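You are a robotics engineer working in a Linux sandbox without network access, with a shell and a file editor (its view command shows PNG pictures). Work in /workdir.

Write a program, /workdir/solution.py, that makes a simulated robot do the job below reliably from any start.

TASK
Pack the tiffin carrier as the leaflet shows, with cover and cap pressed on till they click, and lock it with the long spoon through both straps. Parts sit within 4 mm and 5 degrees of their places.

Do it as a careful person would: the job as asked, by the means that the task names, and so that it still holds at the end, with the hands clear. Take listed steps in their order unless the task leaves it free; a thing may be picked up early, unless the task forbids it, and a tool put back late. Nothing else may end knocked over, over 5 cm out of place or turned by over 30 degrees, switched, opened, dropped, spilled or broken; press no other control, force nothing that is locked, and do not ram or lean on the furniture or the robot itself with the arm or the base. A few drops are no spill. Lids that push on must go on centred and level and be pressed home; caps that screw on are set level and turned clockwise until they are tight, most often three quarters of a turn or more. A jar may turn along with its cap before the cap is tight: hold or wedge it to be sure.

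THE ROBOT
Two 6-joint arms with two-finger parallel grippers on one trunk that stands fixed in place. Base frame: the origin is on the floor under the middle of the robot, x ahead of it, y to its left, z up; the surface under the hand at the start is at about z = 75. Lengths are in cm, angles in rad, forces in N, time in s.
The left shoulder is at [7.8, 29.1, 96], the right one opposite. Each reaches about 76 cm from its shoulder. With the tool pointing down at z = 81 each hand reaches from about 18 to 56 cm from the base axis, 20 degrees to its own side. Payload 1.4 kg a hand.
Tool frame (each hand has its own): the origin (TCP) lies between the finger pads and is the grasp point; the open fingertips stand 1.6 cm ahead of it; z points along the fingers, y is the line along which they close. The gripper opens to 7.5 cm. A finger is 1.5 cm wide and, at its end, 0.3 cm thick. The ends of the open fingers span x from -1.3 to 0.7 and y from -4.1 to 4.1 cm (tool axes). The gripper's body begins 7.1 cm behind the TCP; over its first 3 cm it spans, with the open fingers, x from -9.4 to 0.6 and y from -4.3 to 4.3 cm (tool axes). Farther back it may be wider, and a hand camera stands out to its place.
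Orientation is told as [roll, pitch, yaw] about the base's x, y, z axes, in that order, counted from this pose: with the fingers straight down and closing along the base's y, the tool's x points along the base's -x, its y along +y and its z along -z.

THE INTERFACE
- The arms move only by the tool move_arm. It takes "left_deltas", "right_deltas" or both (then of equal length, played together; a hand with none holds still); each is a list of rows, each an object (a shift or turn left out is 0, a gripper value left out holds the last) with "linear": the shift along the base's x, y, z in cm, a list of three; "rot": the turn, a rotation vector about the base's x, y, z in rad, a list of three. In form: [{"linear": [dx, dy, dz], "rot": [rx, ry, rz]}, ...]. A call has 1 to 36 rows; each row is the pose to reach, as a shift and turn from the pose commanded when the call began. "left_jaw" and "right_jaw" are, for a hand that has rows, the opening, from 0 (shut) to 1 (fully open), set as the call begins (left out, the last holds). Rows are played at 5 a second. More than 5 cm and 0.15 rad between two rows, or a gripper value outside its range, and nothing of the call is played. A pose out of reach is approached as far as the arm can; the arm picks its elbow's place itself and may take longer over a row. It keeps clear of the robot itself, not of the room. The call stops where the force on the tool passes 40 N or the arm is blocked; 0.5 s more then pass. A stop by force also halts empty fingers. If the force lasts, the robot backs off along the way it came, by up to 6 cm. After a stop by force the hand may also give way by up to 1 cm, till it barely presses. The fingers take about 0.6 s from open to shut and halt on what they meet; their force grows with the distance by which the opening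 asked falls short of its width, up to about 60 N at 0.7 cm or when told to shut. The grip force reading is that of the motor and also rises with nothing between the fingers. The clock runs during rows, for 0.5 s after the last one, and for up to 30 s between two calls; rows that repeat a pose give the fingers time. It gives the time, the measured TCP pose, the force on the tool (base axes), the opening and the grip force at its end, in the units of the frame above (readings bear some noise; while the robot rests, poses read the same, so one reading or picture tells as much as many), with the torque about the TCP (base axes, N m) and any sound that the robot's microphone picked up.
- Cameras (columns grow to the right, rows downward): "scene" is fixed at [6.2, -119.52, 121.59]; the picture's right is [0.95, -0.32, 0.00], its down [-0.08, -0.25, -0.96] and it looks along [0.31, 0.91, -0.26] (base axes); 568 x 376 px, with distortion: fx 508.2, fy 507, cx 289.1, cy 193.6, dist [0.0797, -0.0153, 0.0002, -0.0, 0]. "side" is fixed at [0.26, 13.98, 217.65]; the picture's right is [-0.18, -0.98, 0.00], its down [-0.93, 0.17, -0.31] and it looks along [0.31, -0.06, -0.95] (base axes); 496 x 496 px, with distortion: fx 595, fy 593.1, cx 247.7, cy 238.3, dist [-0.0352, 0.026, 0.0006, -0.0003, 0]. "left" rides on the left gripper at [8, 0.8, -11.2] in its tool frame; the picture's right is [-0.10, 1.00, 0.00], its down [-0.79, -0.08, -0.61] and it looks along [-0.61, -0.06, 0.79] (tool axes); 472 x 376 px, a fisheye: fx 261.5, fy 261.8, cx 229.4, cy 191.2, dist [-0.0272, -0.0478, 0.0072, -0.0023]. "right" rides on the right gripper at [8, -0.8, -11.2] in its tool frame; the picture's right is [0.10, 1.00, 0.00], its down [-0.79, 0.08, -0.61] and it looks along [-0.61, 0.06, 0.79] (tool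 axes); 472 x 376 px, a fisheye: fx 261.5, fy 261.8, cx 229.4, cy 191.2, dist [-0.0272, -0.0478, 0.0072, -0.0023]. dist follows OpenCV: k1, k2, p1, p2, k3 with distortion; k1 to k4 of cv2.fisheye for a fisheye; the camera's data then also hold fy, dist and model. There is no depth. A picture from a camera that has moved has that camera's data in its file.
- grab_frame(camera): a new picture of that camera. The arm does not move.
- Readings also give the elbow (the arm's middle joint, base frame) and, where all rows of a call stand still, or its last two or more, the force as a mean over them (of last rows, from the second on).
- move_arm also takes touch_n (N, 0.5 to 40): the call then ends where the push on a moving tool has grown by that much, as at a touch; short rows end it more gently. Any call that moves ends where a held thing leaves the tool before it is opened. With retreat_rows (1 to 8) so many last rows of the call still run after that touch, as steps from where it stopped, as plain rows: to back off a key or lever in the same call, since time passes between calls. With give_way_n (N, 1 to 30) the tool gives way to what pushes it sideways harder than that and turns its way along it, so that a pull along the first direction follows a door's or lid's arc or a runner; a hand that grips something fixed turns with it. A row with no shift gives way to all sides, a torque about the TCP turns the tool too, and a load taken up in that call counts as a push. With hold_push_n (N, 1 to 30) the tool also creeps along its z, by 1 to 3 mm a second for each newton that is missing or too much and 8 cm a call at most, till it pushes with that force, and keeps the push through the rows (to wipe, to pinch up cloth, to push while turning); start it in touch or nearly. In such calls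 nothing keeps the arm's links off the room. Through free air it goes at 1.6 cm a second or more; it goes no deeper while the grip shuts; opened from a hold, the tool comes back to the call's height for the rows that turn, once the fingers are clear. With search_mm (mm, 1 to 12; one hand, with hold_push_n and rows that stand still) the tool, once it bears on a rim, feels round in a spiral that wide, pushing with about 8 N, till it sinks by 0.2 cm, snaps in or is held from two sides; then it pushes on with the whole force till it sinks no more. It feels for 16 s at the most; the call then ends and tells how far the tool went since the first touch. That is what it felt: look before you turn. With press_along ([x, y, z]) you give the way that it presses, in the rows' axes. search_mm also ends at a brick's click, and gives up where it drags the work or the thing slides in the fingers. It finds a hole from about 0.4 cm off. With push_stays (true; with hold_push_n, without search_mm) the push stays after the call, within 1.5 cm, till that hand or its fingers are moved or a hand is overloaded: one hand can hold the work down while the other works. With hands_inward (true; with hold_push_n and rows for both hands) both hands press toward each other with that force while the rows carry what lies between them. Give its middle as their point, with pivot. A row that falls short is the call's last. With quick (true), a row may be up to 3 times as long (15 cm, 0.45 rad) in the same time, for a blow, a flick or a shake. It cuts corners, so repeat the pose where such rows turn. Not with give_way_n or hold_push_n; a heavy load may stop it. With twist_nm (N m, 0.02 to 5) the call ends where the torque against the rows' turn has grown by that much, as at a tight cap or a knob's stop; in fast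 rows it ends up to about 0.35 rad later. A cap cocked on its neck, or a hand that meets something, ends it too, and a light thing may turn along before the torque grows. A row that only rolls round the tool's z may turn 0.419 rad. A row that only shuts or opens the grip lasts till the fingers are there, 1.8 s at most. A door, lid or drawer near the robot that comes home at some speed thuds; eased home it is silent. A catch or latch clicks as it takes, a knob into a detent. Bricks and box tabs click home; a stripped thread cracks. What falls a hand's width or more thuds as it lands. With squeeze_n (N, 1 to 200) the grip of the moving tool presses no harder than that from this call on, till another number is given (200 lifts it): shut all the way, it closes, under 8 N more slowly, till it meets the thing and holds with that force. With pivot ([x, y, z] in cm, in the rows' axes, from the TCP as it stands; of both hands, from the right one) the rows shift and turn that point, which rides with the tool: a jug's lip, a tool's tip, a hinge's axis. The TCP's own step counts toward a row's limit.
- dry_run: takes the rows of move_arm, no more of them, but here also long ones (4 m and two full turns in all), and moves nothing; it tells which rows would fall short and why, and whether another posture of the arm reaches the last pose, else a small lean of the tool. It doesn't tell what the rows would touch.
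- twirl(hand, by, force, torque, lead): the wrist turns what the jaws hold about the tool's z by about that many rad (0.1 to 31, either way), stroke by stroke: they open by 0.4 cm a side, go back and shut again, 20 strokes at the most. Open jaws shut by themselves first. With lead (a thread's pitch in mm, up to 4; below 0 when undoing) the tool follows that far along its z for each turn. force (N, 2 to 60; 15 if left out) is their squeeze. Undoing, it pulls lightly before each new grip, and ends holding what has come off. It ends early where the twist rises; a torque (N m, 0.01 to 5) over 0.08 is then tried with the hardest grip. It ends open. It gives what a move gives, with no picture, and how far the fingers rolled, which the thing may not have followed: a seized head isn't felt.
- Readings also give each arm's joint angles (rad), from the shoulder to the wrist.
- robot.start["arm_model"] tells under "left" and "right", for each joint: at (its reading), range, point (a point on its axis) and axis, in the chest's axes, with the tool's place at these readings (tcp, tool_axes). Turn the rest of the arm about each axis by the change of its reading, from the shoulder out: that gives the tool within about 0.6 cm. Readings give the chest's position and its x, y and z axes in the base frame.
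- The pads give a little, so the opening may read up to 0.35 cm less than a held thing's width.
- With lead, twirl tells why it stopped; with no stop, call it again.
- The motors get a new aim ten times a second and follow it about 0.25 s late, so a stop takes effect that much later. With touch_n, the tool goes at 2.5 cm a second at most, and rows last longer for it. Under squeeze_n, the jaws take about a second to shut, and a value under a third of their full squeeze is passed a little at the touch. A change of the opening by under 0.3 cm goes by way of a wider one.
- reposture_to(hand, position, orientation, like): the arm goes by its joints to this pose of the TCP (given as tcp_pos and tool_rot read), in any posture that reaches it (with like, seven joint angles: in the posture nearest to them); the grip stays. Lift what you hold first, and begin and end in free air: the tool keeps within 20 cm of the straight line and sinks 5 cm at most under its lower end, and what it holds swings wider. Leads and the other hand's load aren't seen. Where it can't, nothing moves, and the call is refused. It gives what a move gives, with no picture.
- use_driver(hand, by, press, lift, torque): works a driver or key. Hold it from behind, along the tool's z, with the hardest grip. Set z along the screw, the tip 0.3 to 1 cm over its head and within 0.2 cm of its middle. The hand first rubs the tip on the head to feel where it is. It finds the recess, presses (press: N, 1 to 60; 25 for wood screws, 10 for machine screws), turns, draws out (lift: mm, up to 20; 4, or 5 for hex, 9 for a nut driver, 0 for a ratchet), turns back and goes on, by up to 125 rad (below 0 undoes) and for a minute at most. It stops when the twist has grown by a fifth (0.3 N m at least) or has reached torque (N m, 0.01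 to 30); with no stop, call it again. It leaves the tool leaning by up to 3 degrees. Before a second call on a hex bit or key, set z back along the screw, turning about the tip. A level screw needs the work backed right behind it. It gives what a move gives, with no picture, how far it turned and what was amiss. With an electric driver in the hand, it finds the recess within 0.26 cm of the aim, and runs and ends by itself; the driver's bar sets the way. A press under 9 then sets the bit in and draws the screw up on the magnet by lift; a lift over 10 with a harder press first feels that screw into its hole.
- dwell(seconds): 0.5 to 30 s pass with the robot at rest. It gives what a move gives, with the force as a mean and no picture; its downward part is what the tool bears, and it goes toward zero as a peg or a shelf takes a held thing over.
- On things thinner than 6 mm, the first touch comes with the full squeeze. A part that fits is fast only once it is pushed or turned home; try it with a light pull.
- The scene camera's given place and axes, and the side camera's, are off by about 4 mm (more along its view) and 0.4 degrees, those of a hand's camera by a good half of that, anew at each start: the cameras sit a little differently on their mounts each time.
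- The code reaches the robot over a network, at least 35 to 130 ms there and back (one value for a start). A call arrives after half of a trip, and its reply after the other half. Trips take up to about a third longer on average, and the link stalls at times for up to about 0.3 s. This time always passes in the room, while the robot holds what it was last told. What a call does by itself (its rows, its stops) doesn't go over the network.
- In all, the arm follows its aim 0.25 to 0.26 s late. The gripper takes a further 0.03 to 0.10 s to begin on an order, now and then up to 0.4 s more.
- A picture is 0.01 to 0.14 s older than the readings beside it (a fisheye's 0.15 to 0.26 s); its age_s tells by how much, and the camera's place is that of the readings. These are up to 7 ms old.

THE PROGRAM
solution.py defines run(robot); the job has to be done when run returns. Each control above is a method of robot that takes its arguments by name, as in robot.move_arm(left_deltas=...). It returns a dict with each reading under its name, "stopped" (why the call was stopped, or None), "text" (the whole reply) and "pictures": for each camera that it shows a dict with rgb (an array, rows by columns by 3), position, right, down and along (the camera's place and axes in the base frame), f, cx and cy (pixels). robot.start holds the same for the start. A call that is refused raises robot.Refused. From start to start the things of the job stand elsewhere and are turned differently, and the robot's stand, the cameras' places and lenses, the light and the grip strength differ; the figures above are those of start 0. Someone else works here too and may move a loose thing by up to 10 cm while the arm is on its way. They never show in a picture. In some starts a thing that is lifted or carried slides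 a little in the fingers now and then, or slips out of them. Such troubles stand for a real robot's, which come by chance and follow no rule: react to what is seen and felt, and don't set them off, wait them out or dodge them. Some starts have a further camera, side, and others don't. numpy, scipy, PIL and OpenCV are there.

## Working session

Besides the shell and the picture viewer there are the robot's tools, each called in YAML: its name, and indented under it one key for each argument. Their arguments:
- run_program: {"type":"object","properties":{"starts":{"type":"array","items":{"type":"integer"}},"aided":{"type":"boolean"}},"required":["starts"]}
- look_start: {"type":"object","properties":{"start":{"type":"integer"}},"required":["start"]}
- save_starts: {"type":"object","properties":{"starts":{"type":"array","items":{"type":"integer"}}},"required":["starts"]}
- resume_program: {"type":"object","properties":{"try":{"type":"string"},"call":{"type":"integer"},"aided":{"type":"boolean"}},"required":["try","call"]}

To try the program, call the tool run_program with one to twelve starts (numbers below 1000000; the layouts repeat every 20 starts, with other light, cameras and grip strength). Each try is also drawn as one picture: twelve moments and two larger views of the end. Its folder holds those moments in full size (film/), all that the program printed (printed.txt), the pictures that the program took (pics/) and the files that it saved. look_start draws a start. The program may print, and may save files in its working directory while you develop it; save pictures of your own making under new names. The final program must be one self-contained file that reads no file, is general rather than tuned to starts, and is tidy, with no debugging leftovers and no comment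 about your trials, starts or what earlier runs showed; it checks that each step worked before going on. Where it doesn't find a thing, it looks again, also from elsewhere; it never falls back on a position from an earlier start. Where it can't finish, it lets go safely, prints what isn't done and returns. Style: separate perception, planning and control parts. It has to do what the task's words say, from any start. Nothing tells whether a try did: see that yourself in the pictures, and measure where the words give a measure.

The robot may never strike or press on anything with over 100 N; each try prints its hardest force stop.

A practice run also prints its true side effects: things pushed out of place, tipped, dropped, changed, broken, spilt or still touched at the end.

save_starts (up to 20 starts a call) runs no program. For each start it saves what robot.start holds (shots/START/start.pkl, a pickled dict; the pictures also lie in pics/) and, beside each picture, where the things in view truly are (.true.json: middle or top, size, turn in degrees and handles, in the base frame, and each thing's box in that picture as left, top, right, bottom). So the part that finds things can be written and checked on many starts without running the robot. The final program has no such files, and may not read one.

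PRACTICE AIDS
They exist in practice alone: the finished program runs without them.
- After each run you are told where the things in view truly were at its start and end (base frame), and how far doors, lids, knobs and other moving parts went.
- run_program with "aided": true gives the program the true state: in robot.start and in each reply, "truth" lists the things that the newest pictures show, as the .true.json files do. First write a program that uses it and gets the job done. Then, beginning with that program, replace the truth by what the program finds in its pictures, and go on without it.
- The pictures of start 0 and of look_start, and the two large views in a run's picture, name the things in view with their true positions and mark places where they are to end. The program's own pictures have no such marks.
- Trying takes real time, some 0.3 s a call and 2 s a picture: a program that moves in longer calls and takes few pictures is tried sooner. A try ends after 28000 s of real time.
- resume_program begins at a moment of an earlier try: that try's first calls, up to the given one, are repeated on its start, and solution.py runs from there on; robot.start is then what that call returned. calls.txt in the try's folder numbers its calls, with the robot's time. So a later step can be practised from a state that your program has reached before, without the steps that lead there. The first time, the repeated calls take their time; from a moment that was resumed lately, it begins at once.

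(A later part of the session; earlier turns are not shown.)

```bash
cd /workdir && ls -la . src tmp runs | head -120 && wc -l src/*.py
```

```text
.:
total 36
drwxr-xr-x  8 agent agent 4096 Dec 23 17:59 .
drwxr-xr-x 22 root  root  4096 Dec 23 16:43 ..
drwxr-xr-x  2 agent agent 4096 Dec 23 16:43 pics
drwxr-xr-x 36 agent agent 4096 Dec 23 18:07 runs
drwxr-xr-x 22 agent agent 4096 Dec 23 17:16 shots
-rw-r--r--  1 agent agent 1437 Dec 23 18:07 solution.py
drwxr-xr-x  2 agent agent 4096 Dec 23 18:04 src
drwxr-xr-x  3 agent agent 4096 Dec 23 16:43 start0
drwxr-xr-x  3 agent agent 4096 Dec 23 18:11 tmp

runs:
total 144
drwxr-xr-x 36 agent agent 4096 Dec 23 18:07 .
drwxr-xr-x  8 agent agent 4096 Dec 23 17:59 ..
drwxr-xr-x  3 agent agent 4096 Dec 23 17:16 002_start1
drwxr-xr-x  4 agent agent 4096 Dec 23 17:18 003_start0
drwxr-xr-x  4 agent agent 4096 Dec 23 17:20 004_start0
drwxr-xr-x  4 agent agent 4096 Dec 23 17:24 005_start0
drwxr-xr-x  4 agent agent 4096 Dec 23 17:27 006_start3
drwxr-xr-x  4 agent agent 4096 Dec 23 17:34 007_start0
drwxr-xr-x  4 agent agent 4096 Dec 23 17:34 007_start5
drwxr-xr-x  4 agent agent 4096 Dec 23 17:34 007_start9
drwxr-xr-x  4 agent agent 4096 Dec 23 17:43 008_start20
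drwxr-xr-x  4 agent agent 4096 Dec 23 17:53 009_start0
drwxr-xr-x  4 agent agent 4096 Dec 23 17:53 009_start5
drwxr-xr-x  4 agent agent 4096 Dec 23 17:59 010_start20
drwxr-xr-x  4 agent agent 4096 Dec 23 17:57 010_start21
drwxr-xr-x  4 agent agent 4096 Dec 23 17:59 010_start22
drwxr-xr-x  4 agent agent 4096 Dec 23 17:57 010_start23
drwxr-xr-x  4 agent agent 4096 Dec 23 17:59 010_start24
drwxr-xr-x  4 agent agent 4096 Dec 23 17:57 010_start25
drwxr-xr-x  4 agent agent 4096 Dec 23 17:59 010_start26
drwxr-xr-x  4 agent agent 4096 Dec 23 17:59 010_start27
drwxr-xr-x  4 agent agent 4096 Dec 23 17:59 010_start28
drwxr-xr-x  4 agent agent 4096 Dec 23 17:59 010_start29
drwxr-xr-x  4 agent agent 4096 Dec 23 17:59 010_start30
drwxr-xr-x  4 agent agent 4096 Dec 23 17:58 010_start31
drwxr-xr-x  4 agent agent 4096 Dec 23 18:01 011_start32
drwxr-xr-x  4 agent agent 4096 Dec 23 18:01 011_start33
drwxr-xr-x  4 agent agent 4096 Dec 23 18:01 011_start34
drwxr-xr-x  4 agent agent 4096 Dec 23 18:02 011_start35
drwxr-xr-x  4 agent agent 4096 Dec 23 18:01 011_start36
drwxr-xr-x  4 agent agent 4096 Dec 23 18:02 011_start37
drwxr-xr-x  4 agent agent 4096 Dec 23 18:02 011_start38
drwxr-xr-x  4 agent agent 4096 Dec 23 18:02 011_start39
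drwxr-xr-x  4 agent agent 4096 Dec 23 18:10 012_start24
drwxr-xr-x  4 agent agent 4096 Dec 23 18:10 012_start27
drwxr-xr-x  4 agent agent 4096 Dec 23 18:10 012_start31

src:
total 68
drwxr-xr-x 2 agent agent 4096 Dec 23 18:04 .
drwxr-xr-x 8 agent agent 4096 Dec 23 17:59 ..
-rw-r--r-- 1 agent agent 2742 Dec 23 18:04 a_geometry.py
-rw-r--r-- 1 agent agent 7022 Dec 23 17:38 b_shapes.py
-rw-r--r-- 1 agent agent 7088 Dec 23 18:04 c_models.py
-rw-r--r-- 1 agent agent 9923 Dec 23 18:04 d_fit.py
-rw-r--r-- 1 agent agent 4522 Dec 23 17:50 e_kinematics.py
-rw-r--r-- 1 agent agent 9290 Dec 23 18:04 f_world.py
-rw-r--r-- 1 agent agent 4241 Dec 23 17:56 k_arm.py

tmp:
total 10776
drwxr-xr-x 3 agent agent    4096 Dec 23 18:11 .
drwxr-xr-x 8 agent agent    4096 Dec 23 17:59 ..
-rw-r--r-- 1 agent agent  612456 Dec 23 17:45 005_start0.jpg
-rw-r--r-- 1 agent agent  261010 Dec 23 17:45 006_start3.jpg
-rw-r--r-- 1 agent agent  277293 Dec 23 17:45 008_start20.jpg
-rw-r--r-- 1 agent agent  232296 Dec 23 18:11 D24.pkl
-rw-r--r-- 1 agent agent  210273 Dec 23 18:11 D27.pkl
-rw-r--r-- 1 agent agent  220668 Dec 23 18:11 D31.pkl
-rw-r--r-- 1 agent agent    2042 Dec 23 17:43 Ms.pkl
drwxr-xr-x 2 agent agent    4096 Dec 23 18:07 __pycache__
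-rw-r--r-- 1 agent agent   44828 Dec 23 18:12 _all.py
-rw-r--r-- 1 agent agent  513212 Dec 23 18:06 a.jpg
-rw-r--r-- 1 agent agent  195686 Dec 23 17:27 b.jpg
-rw-r--r-- 1 agent agent    1711 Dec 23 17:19 base.py
-rw-r--r-- 1 agent agent 1129039 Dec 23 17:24 c.png
-rw-r--r-- 1 agent agent    1176 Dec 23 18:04 c1.py
-rw-r--r-- 1 agent agent     927 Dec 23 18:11 c2.py
-rw-r--r-- 1 agent agent    1143 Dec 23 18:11 c3.py
-rw-r--r-- 1 agent agent   46952 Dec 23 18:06 cal.pkl
-rw-r--r-- 1 agent agent  505834 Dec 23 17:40 cal0.jpg
-rw-r--r-- 1 agent agent  169386 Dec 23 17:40 cal0.pkl
-rw-r--r-- 1 agent agent  477287 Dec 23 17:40 cal5.jpg
-rw-r--r-- 1 agent agent  163989 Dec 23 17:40 cal5.pkl
-rw-r--r-- 1 agent agent  519449 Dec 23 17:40 cal9.jpg
-rw-r--r-- 1 agent agent  174847 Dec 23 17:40 cal9.pkl
-rw-r--r-- 1 agent agent    1066 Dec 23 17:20 cam.py
-rw-r--r-- 1 agent agent    3153 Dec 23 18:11 dev.py
-rw-r--r-- 1 agent agent    1009 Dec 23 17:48 f1.py
-rw-r--r-- 1 agent agent    1251 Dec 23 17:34 fr.py
-rw-r--r-- 1 agent agent  316780 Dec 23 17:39 frame.jpg
-rw-r--r-- 1 agent agent     570 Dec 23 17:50 k1.py
-rw-r--r-- 1 agent agent    1612 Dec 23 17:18 kin.py
-rw-r--r-- 1 agent agent     398 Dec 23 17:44 lay.py
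-rw-r--r-- 1 agent agent  633093 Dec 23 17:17 m_left0.jpg
-rw-r--r-- 1 agent agent  443746 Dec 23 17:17 m_left1.jpg
-rw-r--r-- 1 agent agent  632942 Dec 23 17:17 m_right0.jpg
-rw-r--r-- 1 agent agent  443722 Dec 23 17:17 m_right1.jpg
-rw-r--r-- 1 agent agent  624571 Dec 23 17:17 m_scene0.jpg
-rw-r--r-- 1 agent agent  416804 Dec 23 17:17 m_scene1.jpg
-rw-r--r-- 1 agent agent  831601 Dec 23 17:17 m_side0.jpg
-rw-r--r-- 1 agent agent  552201 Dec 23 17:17 m_side1.jpg
-rw-r--r-- 1 agent agent     238 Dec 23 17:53 s1.py
-rw-r--r-- 1 agent agent     595 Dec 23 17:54 s2.py
-rw-r--r-- 1 agent agent     701 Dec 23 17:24 show.py
-rw-r--r-- 1 agent agent     596 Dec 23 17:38 t1.py
-rw-r--r-- 1 agent agent    2254 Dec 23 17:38 t2.py
-rw-r--r-- 1 agent agent    2303 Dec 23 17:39 t3.py
-rw-r--r-- 1 agent agent    3124 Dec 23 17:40 t4.py
-rw-r--r-- 1 agent agent    1323 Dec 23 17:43 t5.py
-rw-r--r-- 1 agent agent    1547 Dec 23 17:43 t6.py
-rw-r--r-- 1 agent agent    1255 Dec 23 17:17 tab.py
-rw-r--r-- 1 agent agent  217172 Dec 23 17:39 tin.jpg
-rw-r--r-- 1 agent agent     391 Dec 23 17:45 v1.py
-rw-r--r-- 1 agent agent     331 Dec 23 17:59 v2.py
-rw-r--r-- 1 agent agent     856 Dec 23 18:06 v3.py
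  111 src/a_geometry.py
  183 src/b_shapes.py
  125 src/c_models.py
  183 src/d_fit.py
   86 src/e_kinematics.py
  196 src/f_world.py
   89 src/k_arm.py
  973 total
```

```bash
cd /workdir && cat src/a_geometry.py src/b_shapes.py src/c_models.py
```

```text
import functools

import numpy as np
import cv2
from scipy.spatial import ConvexHull
from scipy.spatial.transform import Rotation

# ======================================================================================
# Geometry: poses are 4x4 matrices, twists are (shift, turn) in the pose's own axes.
# ======================================================================================

X, Y, Z = np.eye(3)
TOOL_DOWN = np.diag([-1.0, 1.0, -1.0])


def unit(v):
    return v / (np.linalg.norm(v, axis=-1, keepdims=True) + 1e-12)


def skew(v):
    return np.array([[0, -v[2], v[1]], [v[2], 0, -v[0]], [-v[1], v[0], 0]])


def turn(w):
    angle = float(np.sqrt(np.dot(w, w)))
    if angle < 1e-12:
        return np.eye(3)
    k = skew(np.asarray(w) / angle)
    return np.eye(3) + np.sin(angle) * k + (1 - np.cos(angle)) * k @ k


def turn_of(R):
    v = 0.5 * np.array([R[2, 1] - R[1, 2], R[0, 2] - R[2, 0], R[1, 0] - R[0, 1]])
    sin, cos = float(np.sqrt(v @ v)), 0.5 * (np.trace(R) - 1)
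    if cos < -0.9:
        return Rotation.from_matrix(R).as_rotvec()
    return v if sin < 1e-9 else v * (np.arctan2(sin, cos) / sin)


def pose(position=(0, 0, 0), R=None):
    T = np.eye(4)
    T[:3, 3] = position
    if R is not None:
        T[:3, :3] = R
    return T


def upright(position, yaw):
    return pose(position, turn(Z * yaw))


def inverse(T):
    return pose(-T[:3, :3].T @ T[:3, 3], T[:3, :3].T)


def apply(T, points):
    return np.asarray(points, float) @ T[:3, :3].T + T[:3, 3]


def twisted(T, twist):
    return T @ pose(twist[:3], turn(twist[3:]))


def twist_between(A, B):
    D = inverse(A) @ B
    return np.concatenate([D[:3, 3], turn_of(D[:3, :3])])


def adjoint(T):
    R = T[:3, :3]
    A = np.zeros((6, 6))
    A[:3, :3] = A[3:, 3:] = R
    A[:3, 3:] = skew(T[:3, 3]) @ R
    return A


def shifted(T, shift):
    return pose(T[:3, 3] + shift, T[:3, :3])


def blend(A, B, s):
    w = turn_of(B[:3, :3] @ A[:3, :3].T)
    return pose(A[:3, 3] + s * (B[:3, 3] - A[:3, 3]), turn(s * w) @ A[:3, :3])


def yaw_of(T):
    return float(np.arctan2(T[1, 0], T[0, 0]))


def tilt_of(T):
    return float(np.arccos(np.clip(T[2, 2], -1, 1)))


def wrap(angle, period=2 * np.pi):
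    return (angle + period / 2) % period - period / 2


def tool_axes(yaw, lean=0.0, roll=0.0):
    """Fingers down, then leaning toward the heading 'yaw' about the closing line."""
    return turn(Z * yaw) @ turn(-Y * lean) @ turn(X * roll) @ TOOL_DOWN


def ring(radius, z, count):
    a = (np.arange(count) + 0.5) * (2 * np.pi / count)
    return np.stack([radius * np.cos(a), radius * np.sin(a), np.full(count, float(z))], -1)


def corners(xs, ys, zs):
    return np.array([[x, y, z] for x in xs for y in ys for z in zs], float)


# ======================================================================================
# Perception 1: the shapes of the parts, as solids that hide and as edges that show.
# ======================================================================================

ANY, DARK, ORANGE, GREEN, BLUE, RED, YELLOW, WOOD = range(8)


class Wall:
    """Thin upright tube."""

    def __init__(self, radius, low, high):
        self.radius, self.low, self.high = radius, low, high

    def hides(self, points, eye):
        d = eye - points
        a = (d[:, :2] ** 2).sum(1) + 1e-12
        b = (points[:, :2] * d[:, :2]).sum(1)
        square = b * b - a * ((points[:, :2] ** 2).sum(1) - self.radius ** 2)
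        root = np.sqrt(np.maximum(square, 0))
        hit = np.zeros(len(points), bool)
        for t in ((-b - root) / a, (-b + root) / a):
            z = points[:, 2] + t * d[:, 2]
            hit |= (square > 0) & (t > 0.004) & (t < 1) & (z > self.low) & (z < self.high)
        return hit


class Disc:
    def __init__(self, radius, z):
        self.radius, self.z = radius, z

    def hides(self, points, eye):
        d = eye - points
        t = (self.z - points[:, 2]) / (d[:, 2] + 1e-12)
        at = points[:, :2] + t[:, None] * d[:, :2]
        return (t > 0.004) & (t < 1) & ((at ** 2).sum(1) < self.radius ** 2)


class Block:
    """Convex solid."""

    def __init__(self, points):
        self.points = np.asarray(points, float)
        self.hull = ConvexHull(self.points)
        self.planes = np.unique(np.round(self.hull.equations, 6), axis=0)

    def hides(self, points, eye):
        start = points @ self.planes[:, :3].T + self.planes[:, 3] + 0.02
        slope = (eye - points) @ self.planes[:, :3].T + 1e-12
        t = -start / slope
        enter = np.maximum(np.where(slope < 0, t, 0).max(1), 0)
        leave = np.minimum(np.where(slope > 0, t, 1).min(1), 1)
        return enter < leave

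    def edges(self):
        """Each sharp edge with the outward normals of its two faces."""
        hull = self.hull
        for i, simplex in enumerate(hull.simplices):
            for k, j in enumerate(hull.neighbors[i]):
                if j > i and hull.equations[i, :3] @ hull.equations[j, :3] < 0.995:
                    a, b = self.points[np.delete(simplex, k)]
                    yield a, b, hull.equations[i, :3], hull.equations[j, :3]


class Edges:
    """Points on edges, each with its direction, its outward side, colour, weight and group."""

    def __init__(self, points, along, outward, colour=ANY, weight=1.0, group=0):
        n = len(points)
        self.points = points
        self.along = np.broadcast_to(along, (n, 3))
        self.outward = np.broadcast_to(outward, (n, 3))
        self.colour, self.weight, self.group = (np.broadcast_to(v, n) for v in (colour, weight, group))

    def fields(self):
        return self.points, self.along, self.outward, self.colour, self.weight, self.group

    def __getitem__(self, keep):
        return Edges(*(f[keep] for f in self.fields()))

    def __len__(self):
        return len(self.points)

    @staticmethod
    def join(parts):
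        return Edges(*(np.concatenate(f) for f in zip(*(p.fields() for p in parts))))


def spaced(a, b, step, margin=0.12):
    a, b = np.asarray(a, float), np.asarray(b, float)
    length = np.linalg.norm(b - a)
    count = max(1, int(round(length / step)))
    inner = max(length - 2 * margin, 0.2 * length) / length
    s = 0.5 + ((np.arange(count) + 0.5) / count - 0.5) * inner
    return a + s[:, None] * (b - a)


def circle(radius, z, count, side=None, **style):
    """A round edge; with side 'near' or 'far', only the half that faces the eye or not."""
    out = ring(1, 0, count)
    edges = Edges(ring(radius, z, count), np.cross(Z, out), out, **style)
    if side is None:
        return lambda eye: edges
    sign = 1 if side == 'near' else -1
    return lambda eye: edges[sign * (out @ eye - radius) > 0.03 * np.linalg.norm(eye)]


def wire(points, along, radius, **style):
    """Both outlines of a round wire."""
    def seen(eye):
        out = unit(np.cross(along, eye - points))
        return Edges.join([Edges(points + s * radius * out, along, s * out, **style) for s in (1, -1)])
    return seen


def hoop(radius, z, thickness, count, **style):
    return wire(ring(radius, z, count), np.cross(Z, ring(1, 0, count)), thickness, **style)


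def flanks(radius, low, high, count, **style):
    """The two upright outlines of a cylinder."""
    def seen(eye):
        spread = np.arccos(min(1.0, radius / (np.hypot(eye[0], eye[1]) + 1e-9)))
        parts = []
        for a in np.arctan2(eye[1], eye[0]) + np.array([spread, -spread]):
            out = np.array([np.cos(a), np.sin(a), 0])
            points = radius * out + np.linspace(low, high, count)[:, None] * Z
            parts.append(Edges(points, Z, out, **style))
        return Edges.join(parts)[np.full(2 * count, spread > 0.6)]
    return seen


def ellipsoid(centre, radii, count, **style):
    centre, radii = np.asarray(centre, float), np.asarray(radii, float)

    def seen(eye):
        e = (eye - centre) / radii
        u = unit(np.cross(e, X + 0.3 * Y))
        v = unit(np.cross(e, u))
        c = ring(1, 0, count)
        on = e / (e @ e) + np.sqrt(1 - 1 / (e @ e)) * (c[:, :1] * u + c[:, 1:2] * v)
        return Edges(centre + on * radii, unit((c[:, :1] * v - c[:, 1:2] * u) * radii), unit(on / radii), **style)
    return seen


def facets(edges, step, crease=0.4, keep=None, hole=False, weight=1.0, **style):
    """Edges between flat faces: outlines count fully, creases between two lit faces less."""
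    rows = [(p, unit(b - a), n, m) for a, b, n, m in edges for p in spaced(a, b, step)]
    points, along, first, second = (np.array(c) for c in zip(*rows))
    if keep is not None:
        chosen = keep(points)
        points, along, first, second = points[chosen], along[chosen], first[chosen], second[chosen]

    def seen(eye):
        ray = unit(eye - points)
        f, g = (ray * first).sum(1), (ray * second).sum(1)
        outline, fold = f * g < 0, np.minimum(f, g) > (0.3 if hole else 0.35)
        weights = weight * np.where(outline, 1.0, crease)
        return Edges(points, along, first + second, weight=weights, **style)[outline | (fold & (crease > 0))]
    return seen


def hole_edges(points, axis):
    """The two mouths of a square hole that runs along an axis."""
    for a, b, n, m in Block(points).edges():
        if abs(unit(b - a) @ axis) < 0.5:
            yield (a, b, n, -m) if abs(n @ axis) > 0.5 else (a, b, -n, m)


class Shape:
    def __init__(self, outlines, solids):
        self.outlines, self.solids = outlines, solids

    def hides(self, points, eye):
        hidden = np.zeros(len(points), bool)
        for solid in self.solids:
            hidden |= solid.hides(points, eye)
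        return hidden

    def edges(self, eye):
        edges = Edges.join([outline(eye) for outline in self.outlines])
        return edges[~self.hides(edges.points, eye)]


G = dict(rim_r=4.66, rim_z=3.87, rim_t=0.14, wall_r=4.7, foot_z=0.05,
         ear_out=6.2, ear_half=1.25, ear_lo=2.9, ear_hi=3.35, slot_in=5.35, slot_out=5.95, slot_half=1.0,
         lid_r=4.8, lid_z=0.45, lear_lo=0.3, lear_hi=0.7, bar_z=3.55, bar_t=0.32, bar_half=2.1, bar_flat=1.3, leg_z=2.4, dome=1.1,
         base_r=5.0, base_z=0.3, strap_in=5.5, strap_out=5.8, strap_half=0.8, strap_top=15.2, strap_sh=14.4, strap_tip=0.35,
         eye_lo=13.5, eye_hi=14.1, eye_half=0.5,
         cover_r=4.45, cover_z=0.2, knob_r=0.87, knob_z=1.4, cap_r=2.1, cap_z=1.0, pot_r=1.8, pot_z=2.6, pot_in=1.62,
         sp_tip=-8.95, sp_sh=-8.1, sp_tiph=0.15, sp_half=0.4, sp_lo=-0.1, sp_hi=0.15, bowl_x=6.8, bowl_a=2.15, bowl_b=1.5, bowl_c=0.35, bowl_z=0.0,
         dal_r=4.0, dal_z=2.2, ring_r=2.1, ring_z=0.45, ring_t=0.1)
BODY, EARS, WALL = 0, 1, 2
TINS, BOARDS = ('dal', 'rice', 'bread'), ('board1', 'board2')


def ears(low, high):
    outlines, solids = [], []
    for s in (1, -1):
        xs = lambda a, b: (s * a, s * b)
        half, slot = G['ear_half'], G['slot_half']
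        whole = Block(corners(xs(4.5, G['ear_out']), (-half, half), (low, high)))
        outlines.append(facets(whole.edges(), 0.3, keep=lambda p: np.abs(p[:, 0]) > 4.95, weight=0.7, group=EARS))
        gap = corners(xs(G['slot_in'], G['slot_out']), (-slot, slot), (low, high))
        outlines.append(facets(hole_edges(gap, Z), 0.3, crease=1.0, hole=True, weight=0.7, group=EARS))
        solids += [Block(corners(xs(4.6, G['slot_in']), (-half, half), (low, high))),
                   Block(corners(xs(G['slot_out'], G['ear_out']), (-half, half), (low, high)))]
        solids += [Block(corners(xs(4.7, G['ear_out']), (t * slot, t * half), (low, high))) for t in (1, -1)]
    return outlines, solids


def tin_shape(colour):
    outlines, solids = ears(G['ear_lo'], G['ear_hi'])
    outlines += [hoop(G['rim_r'], G['rim_z'], G['rim_t'], 64, colour=DARK),
                 circle(G['wall_r'], G['foot_z'], 56, 'near', colour=colour, weight=0.6, group=WALL),
                 flanks(G['wall_r'], 0.5, 2.6, 5, colour=colour, weight=0.6, group=WALL)]
    return Shape(outlines, solids + [Wall(G['wall_r'] - 0.06, 0, G['rim_z'] - 0.15), Disc(4.6, 0.2)])


def lid_shape():
    outlines, solids = ears(G['lear_lo'], G['lear_hi'])
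    rim = circle(G['lid_r'], G['lid_z'], 80, colour=BLUE)(Z)
    rim = rim[np.abs(rim.points[:, 1]) > 1.5]
    outlines += [lambda eye: rim,
                 wire(spaced((0, -G['bar_flat'], G['bar_z']), (0, G['bar_flat'], G['bar_z']), 0.3), Y, G['bar_t'], group=WALL)]
    outlines += [wire(spaced((0, s * G['bar_half'], 1.5), (0, s * G['bar_half'], G['leg_z']), 0.3), Z, G['bar_t'], weight=0.4, group=WALL) for s in (1, -1)]
    solids += [Disc(G['lid_r'] - 0.05, G['lid_z']), Disc(3.2, G['dome'] - 0.25),
               Block(corners((-0.24, 0.24), (-2.2, 2.2), (G['bar_z'] - 0.24, G['bar_z'] + 0.24)))]
    return Shape(outlines, solids)


def frame_shape():
    top = circle(G['base_r'], G['base_z'], 72)(Z)
    foot = circle(G['base_r'], 0, 72, 'near', weight=0.5)
    top = top[np.abs(top.points[:, 1]) > 1.0]
    outlines, solids = [lambda eye: top, foot], [Disc(G['base_r'] - 0.05, G['base_z'])]
    for s in (1, -1):
        xs, half, eye = (s * G['strap_in'], s * G['strap_out']), G['strap_half'], G['eye_half']
        tip = corners(xs, (-G['strap_tip'], G['strap_tip']), (G['strap_top'],))
        whole = Block(np.vstack([corners(xs, (-half, half), (0, G['strap_sh'])), tip]))
        outlines += [facets(whole.edges(), 0.55, keep=lambda p: (p[:, 2] > 0.4) & (p[:, 2] < 13), group=WALL),
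                     facets(whole.edges(), 0.22, keep=lambda p: p[:, 2] >= 13, group=EARS),
                     facets(hole_edges(corners(xs, (-eye, eye), (G['eye_lo'], G['eye_hi'])), X), 0.22, crease=0.7, hole=True, group=EARS)]
        solids += [Block(corners(xs, (-half, half), (0, G['eye_lo']))),
                   Block(np.vstack([corners(xs, (-half, half), (G['eye_hi'], G['strap_sh'])), tip]))]
        solids += [Block(corners(xs, (t * eye, t * half), (13, 14.3))) for t in (1, -1)]
    return Shape(outlines, solids)


def can(radius, low, high, count, **style):
    return [circle(radius, high, count, 'far', **style), circle(radius, low, count, 'near', **style),
            flanks(radius, low + 0.25, high - 0.25, 3, **style)]


def cover_shape():
    outlines = can(G['knob_r'], G['cover_z'], G['knob_z'], 24, colour=GREEN)
    outlines.append(circle(G['cover_r'], G['cover_z'], 64, group=WALL))
    return Shape(outlines, [Disc(G['cover_r'] - 0.05, G['cover_z'] - 0.02), Wall(G['knob_r'] - 0.05, 0, G['knob_z']), Disc(G['knob_r'] - 0.05, G['knob_z'])])


def cap_shape():
    outlines = can(G['cap_r'], 0, G['cap_z'], 48, colour=ORANGE)
    outlines.append(circle(G['cap_r'], G['cap_z'], 48, 'near', weight=0.4, group=WALL))
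    return Shape(outlines, [Wall(G['cap_r'] - 0.05, 0, G['cap_z']), Disc(G['cap_r'] - 0.05, G['cap_z'])])


def pot_shape():
    outlines = can(G['pot_r'], 0, G['pot_z'], 36, weight=0.5, group=WALL)
    outlines.append(circle(G['pot_in'], G['pot_z'], 44, colour=RED))
    return Shape(outlines, [Wall(G['pot_r'] - 0.05, 0, G['pot_z'] - 0.1), Disc(1.6, 2.0)])


def spoon_shape():
    zs, half = (G['sp_lo'], G['sp_hi']), G['sp_half']
    stem = Block(np.vstack([corners((G['sp_sh'], 4.8), (-half, half), zs), corners((G['sp_tip'],), (-G['sp_tiph'], G['sp_tiph']), zs)]))
    outlines = [facets(stem.edges(), 0.45, keep=lambda p: (p[:, 0] < 4.4) & (p[:, 0] > G['sp_sh'])),
                facets(stem.edges(), 0.2, keep=lambda p: p[:, 0] <= G['sp_sh'], group=EARS),
                ellipsoid((G['bowl_x'], 0, G['bowl_z']), (G['bowl_a'], G['bowl_b'], G['bowl_c']), 36, group=WALL)]
    bowl = np.vstack([ring(0.93, 0, 12), Z * 0.9, -Z * 0.9]) * (G['bowl_a'], G['bowl_b'], G['bowl_c']) + (G['bowl_x'], 0, G['bowl_z'])
    return Shape(outlines, [stem, Block(bowl)])


def board_shape():
    slab = Block(corners((-16, 16), (-11.5, 11.5), (0, 0.8)))
    return Shape([facets(slab.edges(), 1.0, crease=0, colour=WOOD)], [slab])


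def all_shapes():
    return {'frame': frame_shape(), 'dal': tin_shape(GREEN), 'rice': tin_shape(YELLOW), 'bread': tin_shape(RED),
            'lid': lid_shape(), 'cover': cover_shape(), 'cap': cap_shape(), 'pot': pot_shape(), 'spoon': spoon_shape(),
            'board1': board_shape(), 'board2': board_shape()}


def hand_solids(opening):
    return _hand_solids(round(opening * 10) / 10)


@functools.lru_cache(None)
def _hand_solids(opening):
    """The gripper in its own axes, a little larger than it is."""
    solids = [Block(corners((-9.5, 0.8), (-4.5, 4.5), (-10.2, -6.9))), Block(corners((-7.4, -1.4), (-3, 3), (-22, -10)))]
    for s in (1, -1):
        inner = opening / 2 - 0.12
        solids.append(Block(np.vstack([corners((-0.7, 0.9), (s * inner, s * (inner + 0.6)), (1.8,)),
                                       corners((-7.6, 0.9), (s * inner, s * (inner + 2.7)), (-5.2,)),
                                       corners((-9.5, 0.9), (s * inner, s * (inner + 3.3)), (-8.5,))])))
    return solids
```

```bash
cd /workdir && cat src/d_fit.py src/e_kinematics.py
```

```text
# ======================================================================================
# Perception 2: pictures, and fitting a shape's edges to a picture.
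# ======================================================================================

def colour_levels(rgb):
    """How much each pixel is of each named colour; axis -1 follows ANY, DARK, ORANGE and so on."""
    log = np.log(np.maximum(rgb, 0) + 12.0)
    r, g, b = log[..., 0], log[..., 1], log[..., 2]
    return np.stack([0 * r, -(r + g) / 2, r - 0.6 * g - 0.4 * b, g - r, b - r, r - g, 1.6 * g - 0.6 * r - b, r - b], -1)


class Picture:
    def __init__(self, camera, data):
        self.camera = camera
        self.raw = np.asarray(data['rgb'], np.float32)
        self.rgb = cv2.GaussianBlur(self.raw, (0, 0), 0.55)
        self.focal = np.array([data['f'], data.get('fy', data['f'])], float)
        self.centre = np.array([data['cx'], data['cy']], float)
        self.dist = np.concatenate([np.asarray(data.get('dist', []), float), np.zeros(5)])
        self.fisheye = data.get('model') == 'fisheye'
        u, _, v = np.linalg.svd(np.array([data['right'], data['down'], data['along']], float).T)
        self.given = pose(data['position'], u @ v)
        grain = np.linalg.norm(self.rgb[:, 2:] - self.rgb[:, :-2], axis=-1)[self.rgb[:, 1:-1].min(-1) > 40]
        self.noise = max(0.4, 0.3 * float(np.percentile(grain, 35))) if grain.size else 1.0

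    def project(self, points):
        x, y, z = points[..., 0], points[..., 1], points[..., 2]
        k = self.dist
        if self.fisheye:
            r = np.hypot(x, y) + 1e-9
            angle = np.minimum(np.arctan2(r, z), 1.25)
            t = angle * angle
            scale = angle * (1 + t * (k[0] + t * (k[1] + t * (k[2] + t * k[3])))) / r
            a, b = x * scale, y * scale
        else:
            z = np.maximum(z, 1e-3)
            a, b = np.clip(x / z, -1.2, 1.2), np.clip(y / z, -1.2, 1.2)
            t = a * a + b * b
            scale = 1 + t * (k[0] + t * (k[1] + t * k[4]))
            a, b = (a * scale + 2 * k[2] * a * b + k[3] * (t + 2 * a * a),
                    b * scale + k[2] * (t + 2 * b * b) + 2 * k[3] * a * b)
        return np.stack([a, b], -1) * self.focal + self.centre

    def holds(self, pixels, margin=4):
        height, width = self.rgb.shape[:2]
        inside = (pixels > margin).all(-1) & (pixels[..., 0] < width - 1 - margin) & (pixels[..., 1] < height - 1 - margin)
        if self.fisheye:
            inside &= np.linalg.norm((pixels - self.centre) / self.focal, axis=-1) < 0.915 - margin / self.focal[0]
        return inside

    def sample(self, pixels, image=None):
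        image = self.rgb if image is None else image
        flat = np.ascontiguousarray(pixels.reshape(pixels.shape[0], -1, 2), np.float32)
        values = cv2.remap(image, flat, None, cv2.INTER_CUBIC, borderMode=cv2.BORDER_REPLICATE)
        return values.reshape(pixels.shape[:-1] + image.shape[2:])


class Scan:
    """The edges that a picture shows across each edge point of a shape, within some pixels."""
    STEP, KEPT, CLUTTER = 0.5, 5, 0.12

    def __init__(self, picture, edges, relative, reach):
        at = apply(relative, edges.points)
        pixels = picture.project(at)
        slope = np.stack([(picture.project(at + 0.01 * axis) - pixels) / 0.01 for axis in relative[:3, :3].T], -1)
        tangent = np.einsum('nij,nj->ni', slope, edges.along)
        scale = np.linalg.norm(slope, axis=(1, 2)) / np.sqrt(2)
        usable = picture.holds(pixels) & (np.linalg.norm(tangent, axis=1) > 0.22 * scale)
        self.edges, self.pixels, slope = edges[usable], pixels[usable], slope[usable]
        self.count = len(self.edges)
        if self.count < 6:
            self.count = 0
            return
        tangent = unit(tangent[usable])
        normal = tangent[:, ::-1] * (1, -1)
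        pull = np.einsum('nij,ni->nj', slope, normal)
        side = np.where((pull * self.edges.outward).sum(1) < 0, -1.0, 1.0)[:, None]
        self.normal, pull = normal * side, pull * side
        self.jacobian = np.hstack([pull, np.cross(self.edges.points, pull)])
        self.weight = self.edges.weight * min(1.0, float(np.median(scale[usable])) / 9.0)
        self._find(picture, tangent, reach)

    def _find(self, picture, tangent, reach):
        offsets = np.arange(-reach - 2.5, reach + 2.6, self.STEP)
        lines = self.pixels[:, None] + offsets[None, :, None] * self.normal[:, None]
        profile = sum(picture.sample(lines + t * tangent[:, None]) for t in (-1.3, 0, 1.3)) / 3
        size = np.linalg.norm(profile[:, 5:-3] - profile[:, 3:-5], axis=-1)
        levels = np.take_along_axis(colour_levels(profile), self.edges.colour[:, None, None], -1)[..., 0]
        drop = levels[:, 1:-7] - levels[:, 7:-1]
        fitting = np.where(self.edges.colour[:, None] == ANY, 1.0, np.clip(drop / 0.12, 0, 1))
        left, middle, right = size[:, :-2], size[:, 1:-1], size[:, 2:]
        ratio = (middle / (2.2 * picture.noise)) ** 3
        contrast = middle / (profile[:, 5:-5].mean(-1) + 25)
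        strength = ratio / (1 + ratio) * contrast / (contrast + 0.05) * fitting[:, 1:-1]
        strength = np.where((middle >= left) & (middle > right), strength, 0)
        place = offsets[5:-5] + self.STEP * 0.5 * (left - right) / np.minimum(left - 2 * middle + right, -1e-6)
        best = np.argsort(-strength, axis=1)[:, :max(self.KEPT, int(reach * 0.6))]
        self.strength = np.take_along_axis(strength, best, 1)
        self.place = np.where(self.strength > 0, np.take_along_axis(place, best, 1), 99.0)

    def match(self, shifts, width):
        """For shifts (..., points): the support that each found edge gives each point."""
        return self.strength * np.exp(-0.5 * ((shifts[..., None] - self.place) / width) ** 2)

    def score(self, support):
        return (np.log1p(support.sum(-1) / self.CLUTTER) * self.weight).sum(-1)

    def climb(self, twists, mean, stiffness, widths):
        """Moves each trial twist uphill; returns the twists, their scores and their information."""
        for width in widths:
            support = self.match(twists @ self.jacobian.T, width)
            total = support.sum(-1)
            target = (support * self.place).sum(-1) / (total + 1e-12)
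            trust = TRUST * self.weight * total / (total + self.CLUTTER) / width ** 2
            information = (self.jacobian.T * trust[:, None]) @ self.jacobian
            force = (trust * target) @ self.jacobian + stiffness @ mean
            twists = np.linalg.solve(information + stiffness, force[..., None])[..., 0]
        off = twists - mean
        scores = TRUST * self.score(self.match(twists @ self.jacobian.T, widths[-1])) - 0.5 * ((off @ stiffness) * off).sum(1)
        return twists, scores, information

    def promising(self, mean, spread, reach, rng, count):
        """The best of many twists drawn from the prior."""
        draws = rng.standard_normal((2500, 6)) * rng.uniform(0.4, 1.3, (2500, 1))
        twists = mean + draws @ np.linalg.cholesky(spread + 1e-12 * np.eye(6)).T
        grid = np.arange(-reach - 4, reach + 4.1, self.STEP)
        table = np.log1p(self.match(grid[:, None] + np.zeros(self.count), 1.0 + reach / 16).sum(-1) / self.CLUTTER) * self.weight
        index = np.clip(np.rint((twists @ self.jacobian.T - grid[0]) / self.STEP), 0, len(grid) - 1).astype(int)
        scores = TRUST * table[index, np.arange(self.count)].sum(1) - 0.25 * (draws ** 2).sum(1)
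        return np.vstack([mean, twists[np.argsort(-scores)[:count]]])


TRUST = 0.5


class Fit:
    """A shape's pose in a camera's axes, what the picture tells of it, and how well its edges agree."""

    def __init__(self, relative, information, scan, twist, score):
        self.relative, self.information, self.scan, self.score = relative, information, scan, score
        self.hits = np.minimum(scan.match(scan.jacobian @ twist, 0.75).max(-1) / 0.55, 1)
        self.count = scan.count

    def share(self, group=None):
        chosen = np.ones(self.count, bool) if group is None else self.scan.edges.group == group
        weight = self.scan.edges.weight[chosen]
        return float((self.hits[chosen] * weight).sum() / (weight.sum() + 2.0))


def fit_shape(picture, shape, expected, spread, hidden=None):
    """Finds the shape near its expected pose; spread is the covariance of a twist of that pose."""
    def scan_at(relative, reach):
        edges = shape.edges(inverse(relative)[:3, 3])
        if hidden is not None:
            edges = edges[~hidden(apply(relative, edges.points))]
        return Scan(picture, edges, relative, reach)

    stiffness = np.linalg.inv(spread + 1e-10 * np.eye(6))
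    scan = scan_at(expected, 3)
    if not scan.count:
        return None
    sway = np.sqrt(((scan.jacobian @ spread) * scan.jacobian).sum(1))
    reach = int(np.clip(2.8 * np.percentile(sway, 85) + 2, 3, 26))
    rng = np.random.default_rng(0)
    relative = expected
    for reach, count in ([(reach, 24), (6, 8)] if reach > 8 else [(reach, 12)]) + [(3, 0)]:
        scan = scan_at(relative, reach)
        if not scan.count:
            return None
        mean = twist_between(relative, expected)
        if count == 0:
            trials, widths = np.zeros((1, 6)), (0.8, 0.6, 0.5, 0.5, 0.5)
        elif relative is expected:
            trials, widths = scan.promising(mean, spread, reach, rng, count), (2.2, 1.8, 1.4, 1.1, 0.9, 0.7, 0.7)[reach < 6:]
        else:
            near = np.linalg.inv(stiffness + scan.jacobian.T @ scan.jacobian / (scan.count * 1.5))
            trials, widths = scan.promising(np.zeros(6), near, reach, rng, count), (1.4, 1.1, 0.9, 0.7, 0.7)
        twists, scores, information = scan.climb(trials, mean, stiffness, widths)
        best = int(np.argmax(scores))
        relative = twisted(relative, twists[best])
    return Fit(relative, information[best], scan, twists[best], float(scores[best]))




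# ======================================================================================
# The arm's joints: heading, three pitches, the wrist's swing and its roll.
# ======================================================================================

def about(axis, angles):
    """Turns about the x, y or z axis (0, 1, 2) for an array of angles."""
    i, j = (axis + 1) % 3, (axis + 2) % 3
    R = np.zeros(np.shape(angles) + (3, 3))
    R[..., axis, axis] = 1
    R[..., i, i] = R[..., j, j] = np.cos(angles)
    R[..., j, i] = np.sin(angles)
    R[..., i, j] = -R[..., j, i]
    return R


class Kinematics:
    AXES = (2, 1, 1, 1, 0, 2)
    LINK_MASSES = (0.0, 1.5, 1.0, 0.45, 0.4, 0.7)

    def __init__(self, start, hand):
        model, chest = start['arm_model'][hand], np.array(start['chest position'], float)
        used = [i for i, axis in enumerate(model['axis']) if np.linalg.norm(axis) > 0.5]
        points, axes = np.array(model['point'])[used] + chest, unit(np.array(model['axis'])[used])
        tool = pose(np.array(model['tcp']) + chest, Rotation.from_matrix(np.array(model['tool_axes']).T).as_matrix())
        wrist = points[5] + axes[5] * ((points[4] - points[5]) @ axes[5])
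        self.base = np.array([points[0, 0], points[0, 1], points[1, 2]])
        self.links = [np.linalg.norm(points[1] - self.base) * X]
        self.links += [np.linalg.norm(b - a) * Z for a, b in ((points[1], points[2]), (points[2], points[3]), (points[3], wrist))]
        self.links += [0 * Z, -apply(inverse(tool), wrist) * (1, 0, 1)]
        joints = self.solve(tool)
        sense = np.sign((self.chain(joints)[2] * axes).sum(1))
        spare = np.array(model['range'])[used] - np.array(model['at'])[used, None]
        self.limits = np.sort(joints[:, None] + sense[:, None] * spare, axis=1)

    def chain(self, joints):
        """The tool's pose, and the place and axis of each joint."""
        joints = np.asarray(joints, float)
        R, at = np.eye(3), self.base + np.zeros(joints.shape[:-1] + (3,))
        points, axes = [], []
        for i, axis in enumerate(self.AXES):
            R = R @ about(axis, joints[..., i])
            points.append(at)
            axes.append(R[..., axis])
            at = at + R @ self.links[i]
        tool = np.zeros(joints.shape[:-1] + (4, 4))
        tool[..., :3, :3], tool[..., :3, 3], tool[..., 3, 3] = R, at, 1
        return tool, np.stack(points, -2), np.stack(axes, -2)

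    def tool(self, joints):
        return self.chain(joints)[0]

    def solve(self, tool):
        """The joints for tool poses; out of reach the elbow's angle is below zero."""
        R = tool[..., :3, :3]
        wrist = tool[..., :3, 3] - R @ self.links[5] - self.base
        heading = np.arctan2(wrist[..., 1], wrist[..., 0])
        M = about(2, -heading) @ R
        pitch = np.arctan2(M[..., 0, 2], M[..., 2, 2]) % (2 * np.pi)
        upper, fore, short = (self.links[i][2] for i in (1, 2, 3))
        out = np.hypot(wrist[..., 0], wrist[..., 1]) - self.links[0][0] - short * np.sin(pitch)
        up = wrist[..., 2] - short * np.cos(pitch)
        cos = (out ** 2 + up ** 2 - upper ** 2 - fore ** 2) / (2 * upper * fore)
        elbow = np.where(cos > 1, 1 - cos, np.arccos(np.clip(cos, -1, 1)))
        shoulder = np.arctan2(out, up) - np.arctan2(fore * np.sin(elbow), upper + fore * np.cos(elbow))
        return np.stack([heading, shoulder, elbow, pitch - shoulder - elbow,
                         -np.arcsin(np.clip(M[..., 1, 2], -1, 1)), np.arctan2(M[..., 1, 0], M[..., 1, 1])], -1)

    def room(self, joints):
        """How far the nearest joint is from its limit; a nearly straight elbow counts as one."""
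        spare = np.minimum(joints - self.limits[:, 0], self.limits[:, 1] - joints).min(-1)
        return np.minimum(spare, 0.6 * (joints[..., 2] - 0.25))

    def jacobian(self, joints):
        """The tool's twist for each joint."""
        tool, points, axes = self.chain(joints)
        R = tool[:3, :3]
        return np.vstack([(np.cross(axes, tool[:3, 3] - points) @ R).T, (axes @ R).T])

    def weight_torques(self, joints, load):
        """Roughly what the links and a load (kg) at the tool put on each joint, in N m."""
        tool, points, axes = self.chain(joints)
        centres = np.vstack([(points[:5] + points[1:]) / 2, apply(tool, (-4.2, 0, -9.5)), tool[:3, 3]])
        masses = np.append(self.LINK_MASSES, load)
        return np.array([-0.0981 * axes[j] @ np.cross(masses[j:] @ (centres[j:] - points[j]), Z) for j in range(6)])
```

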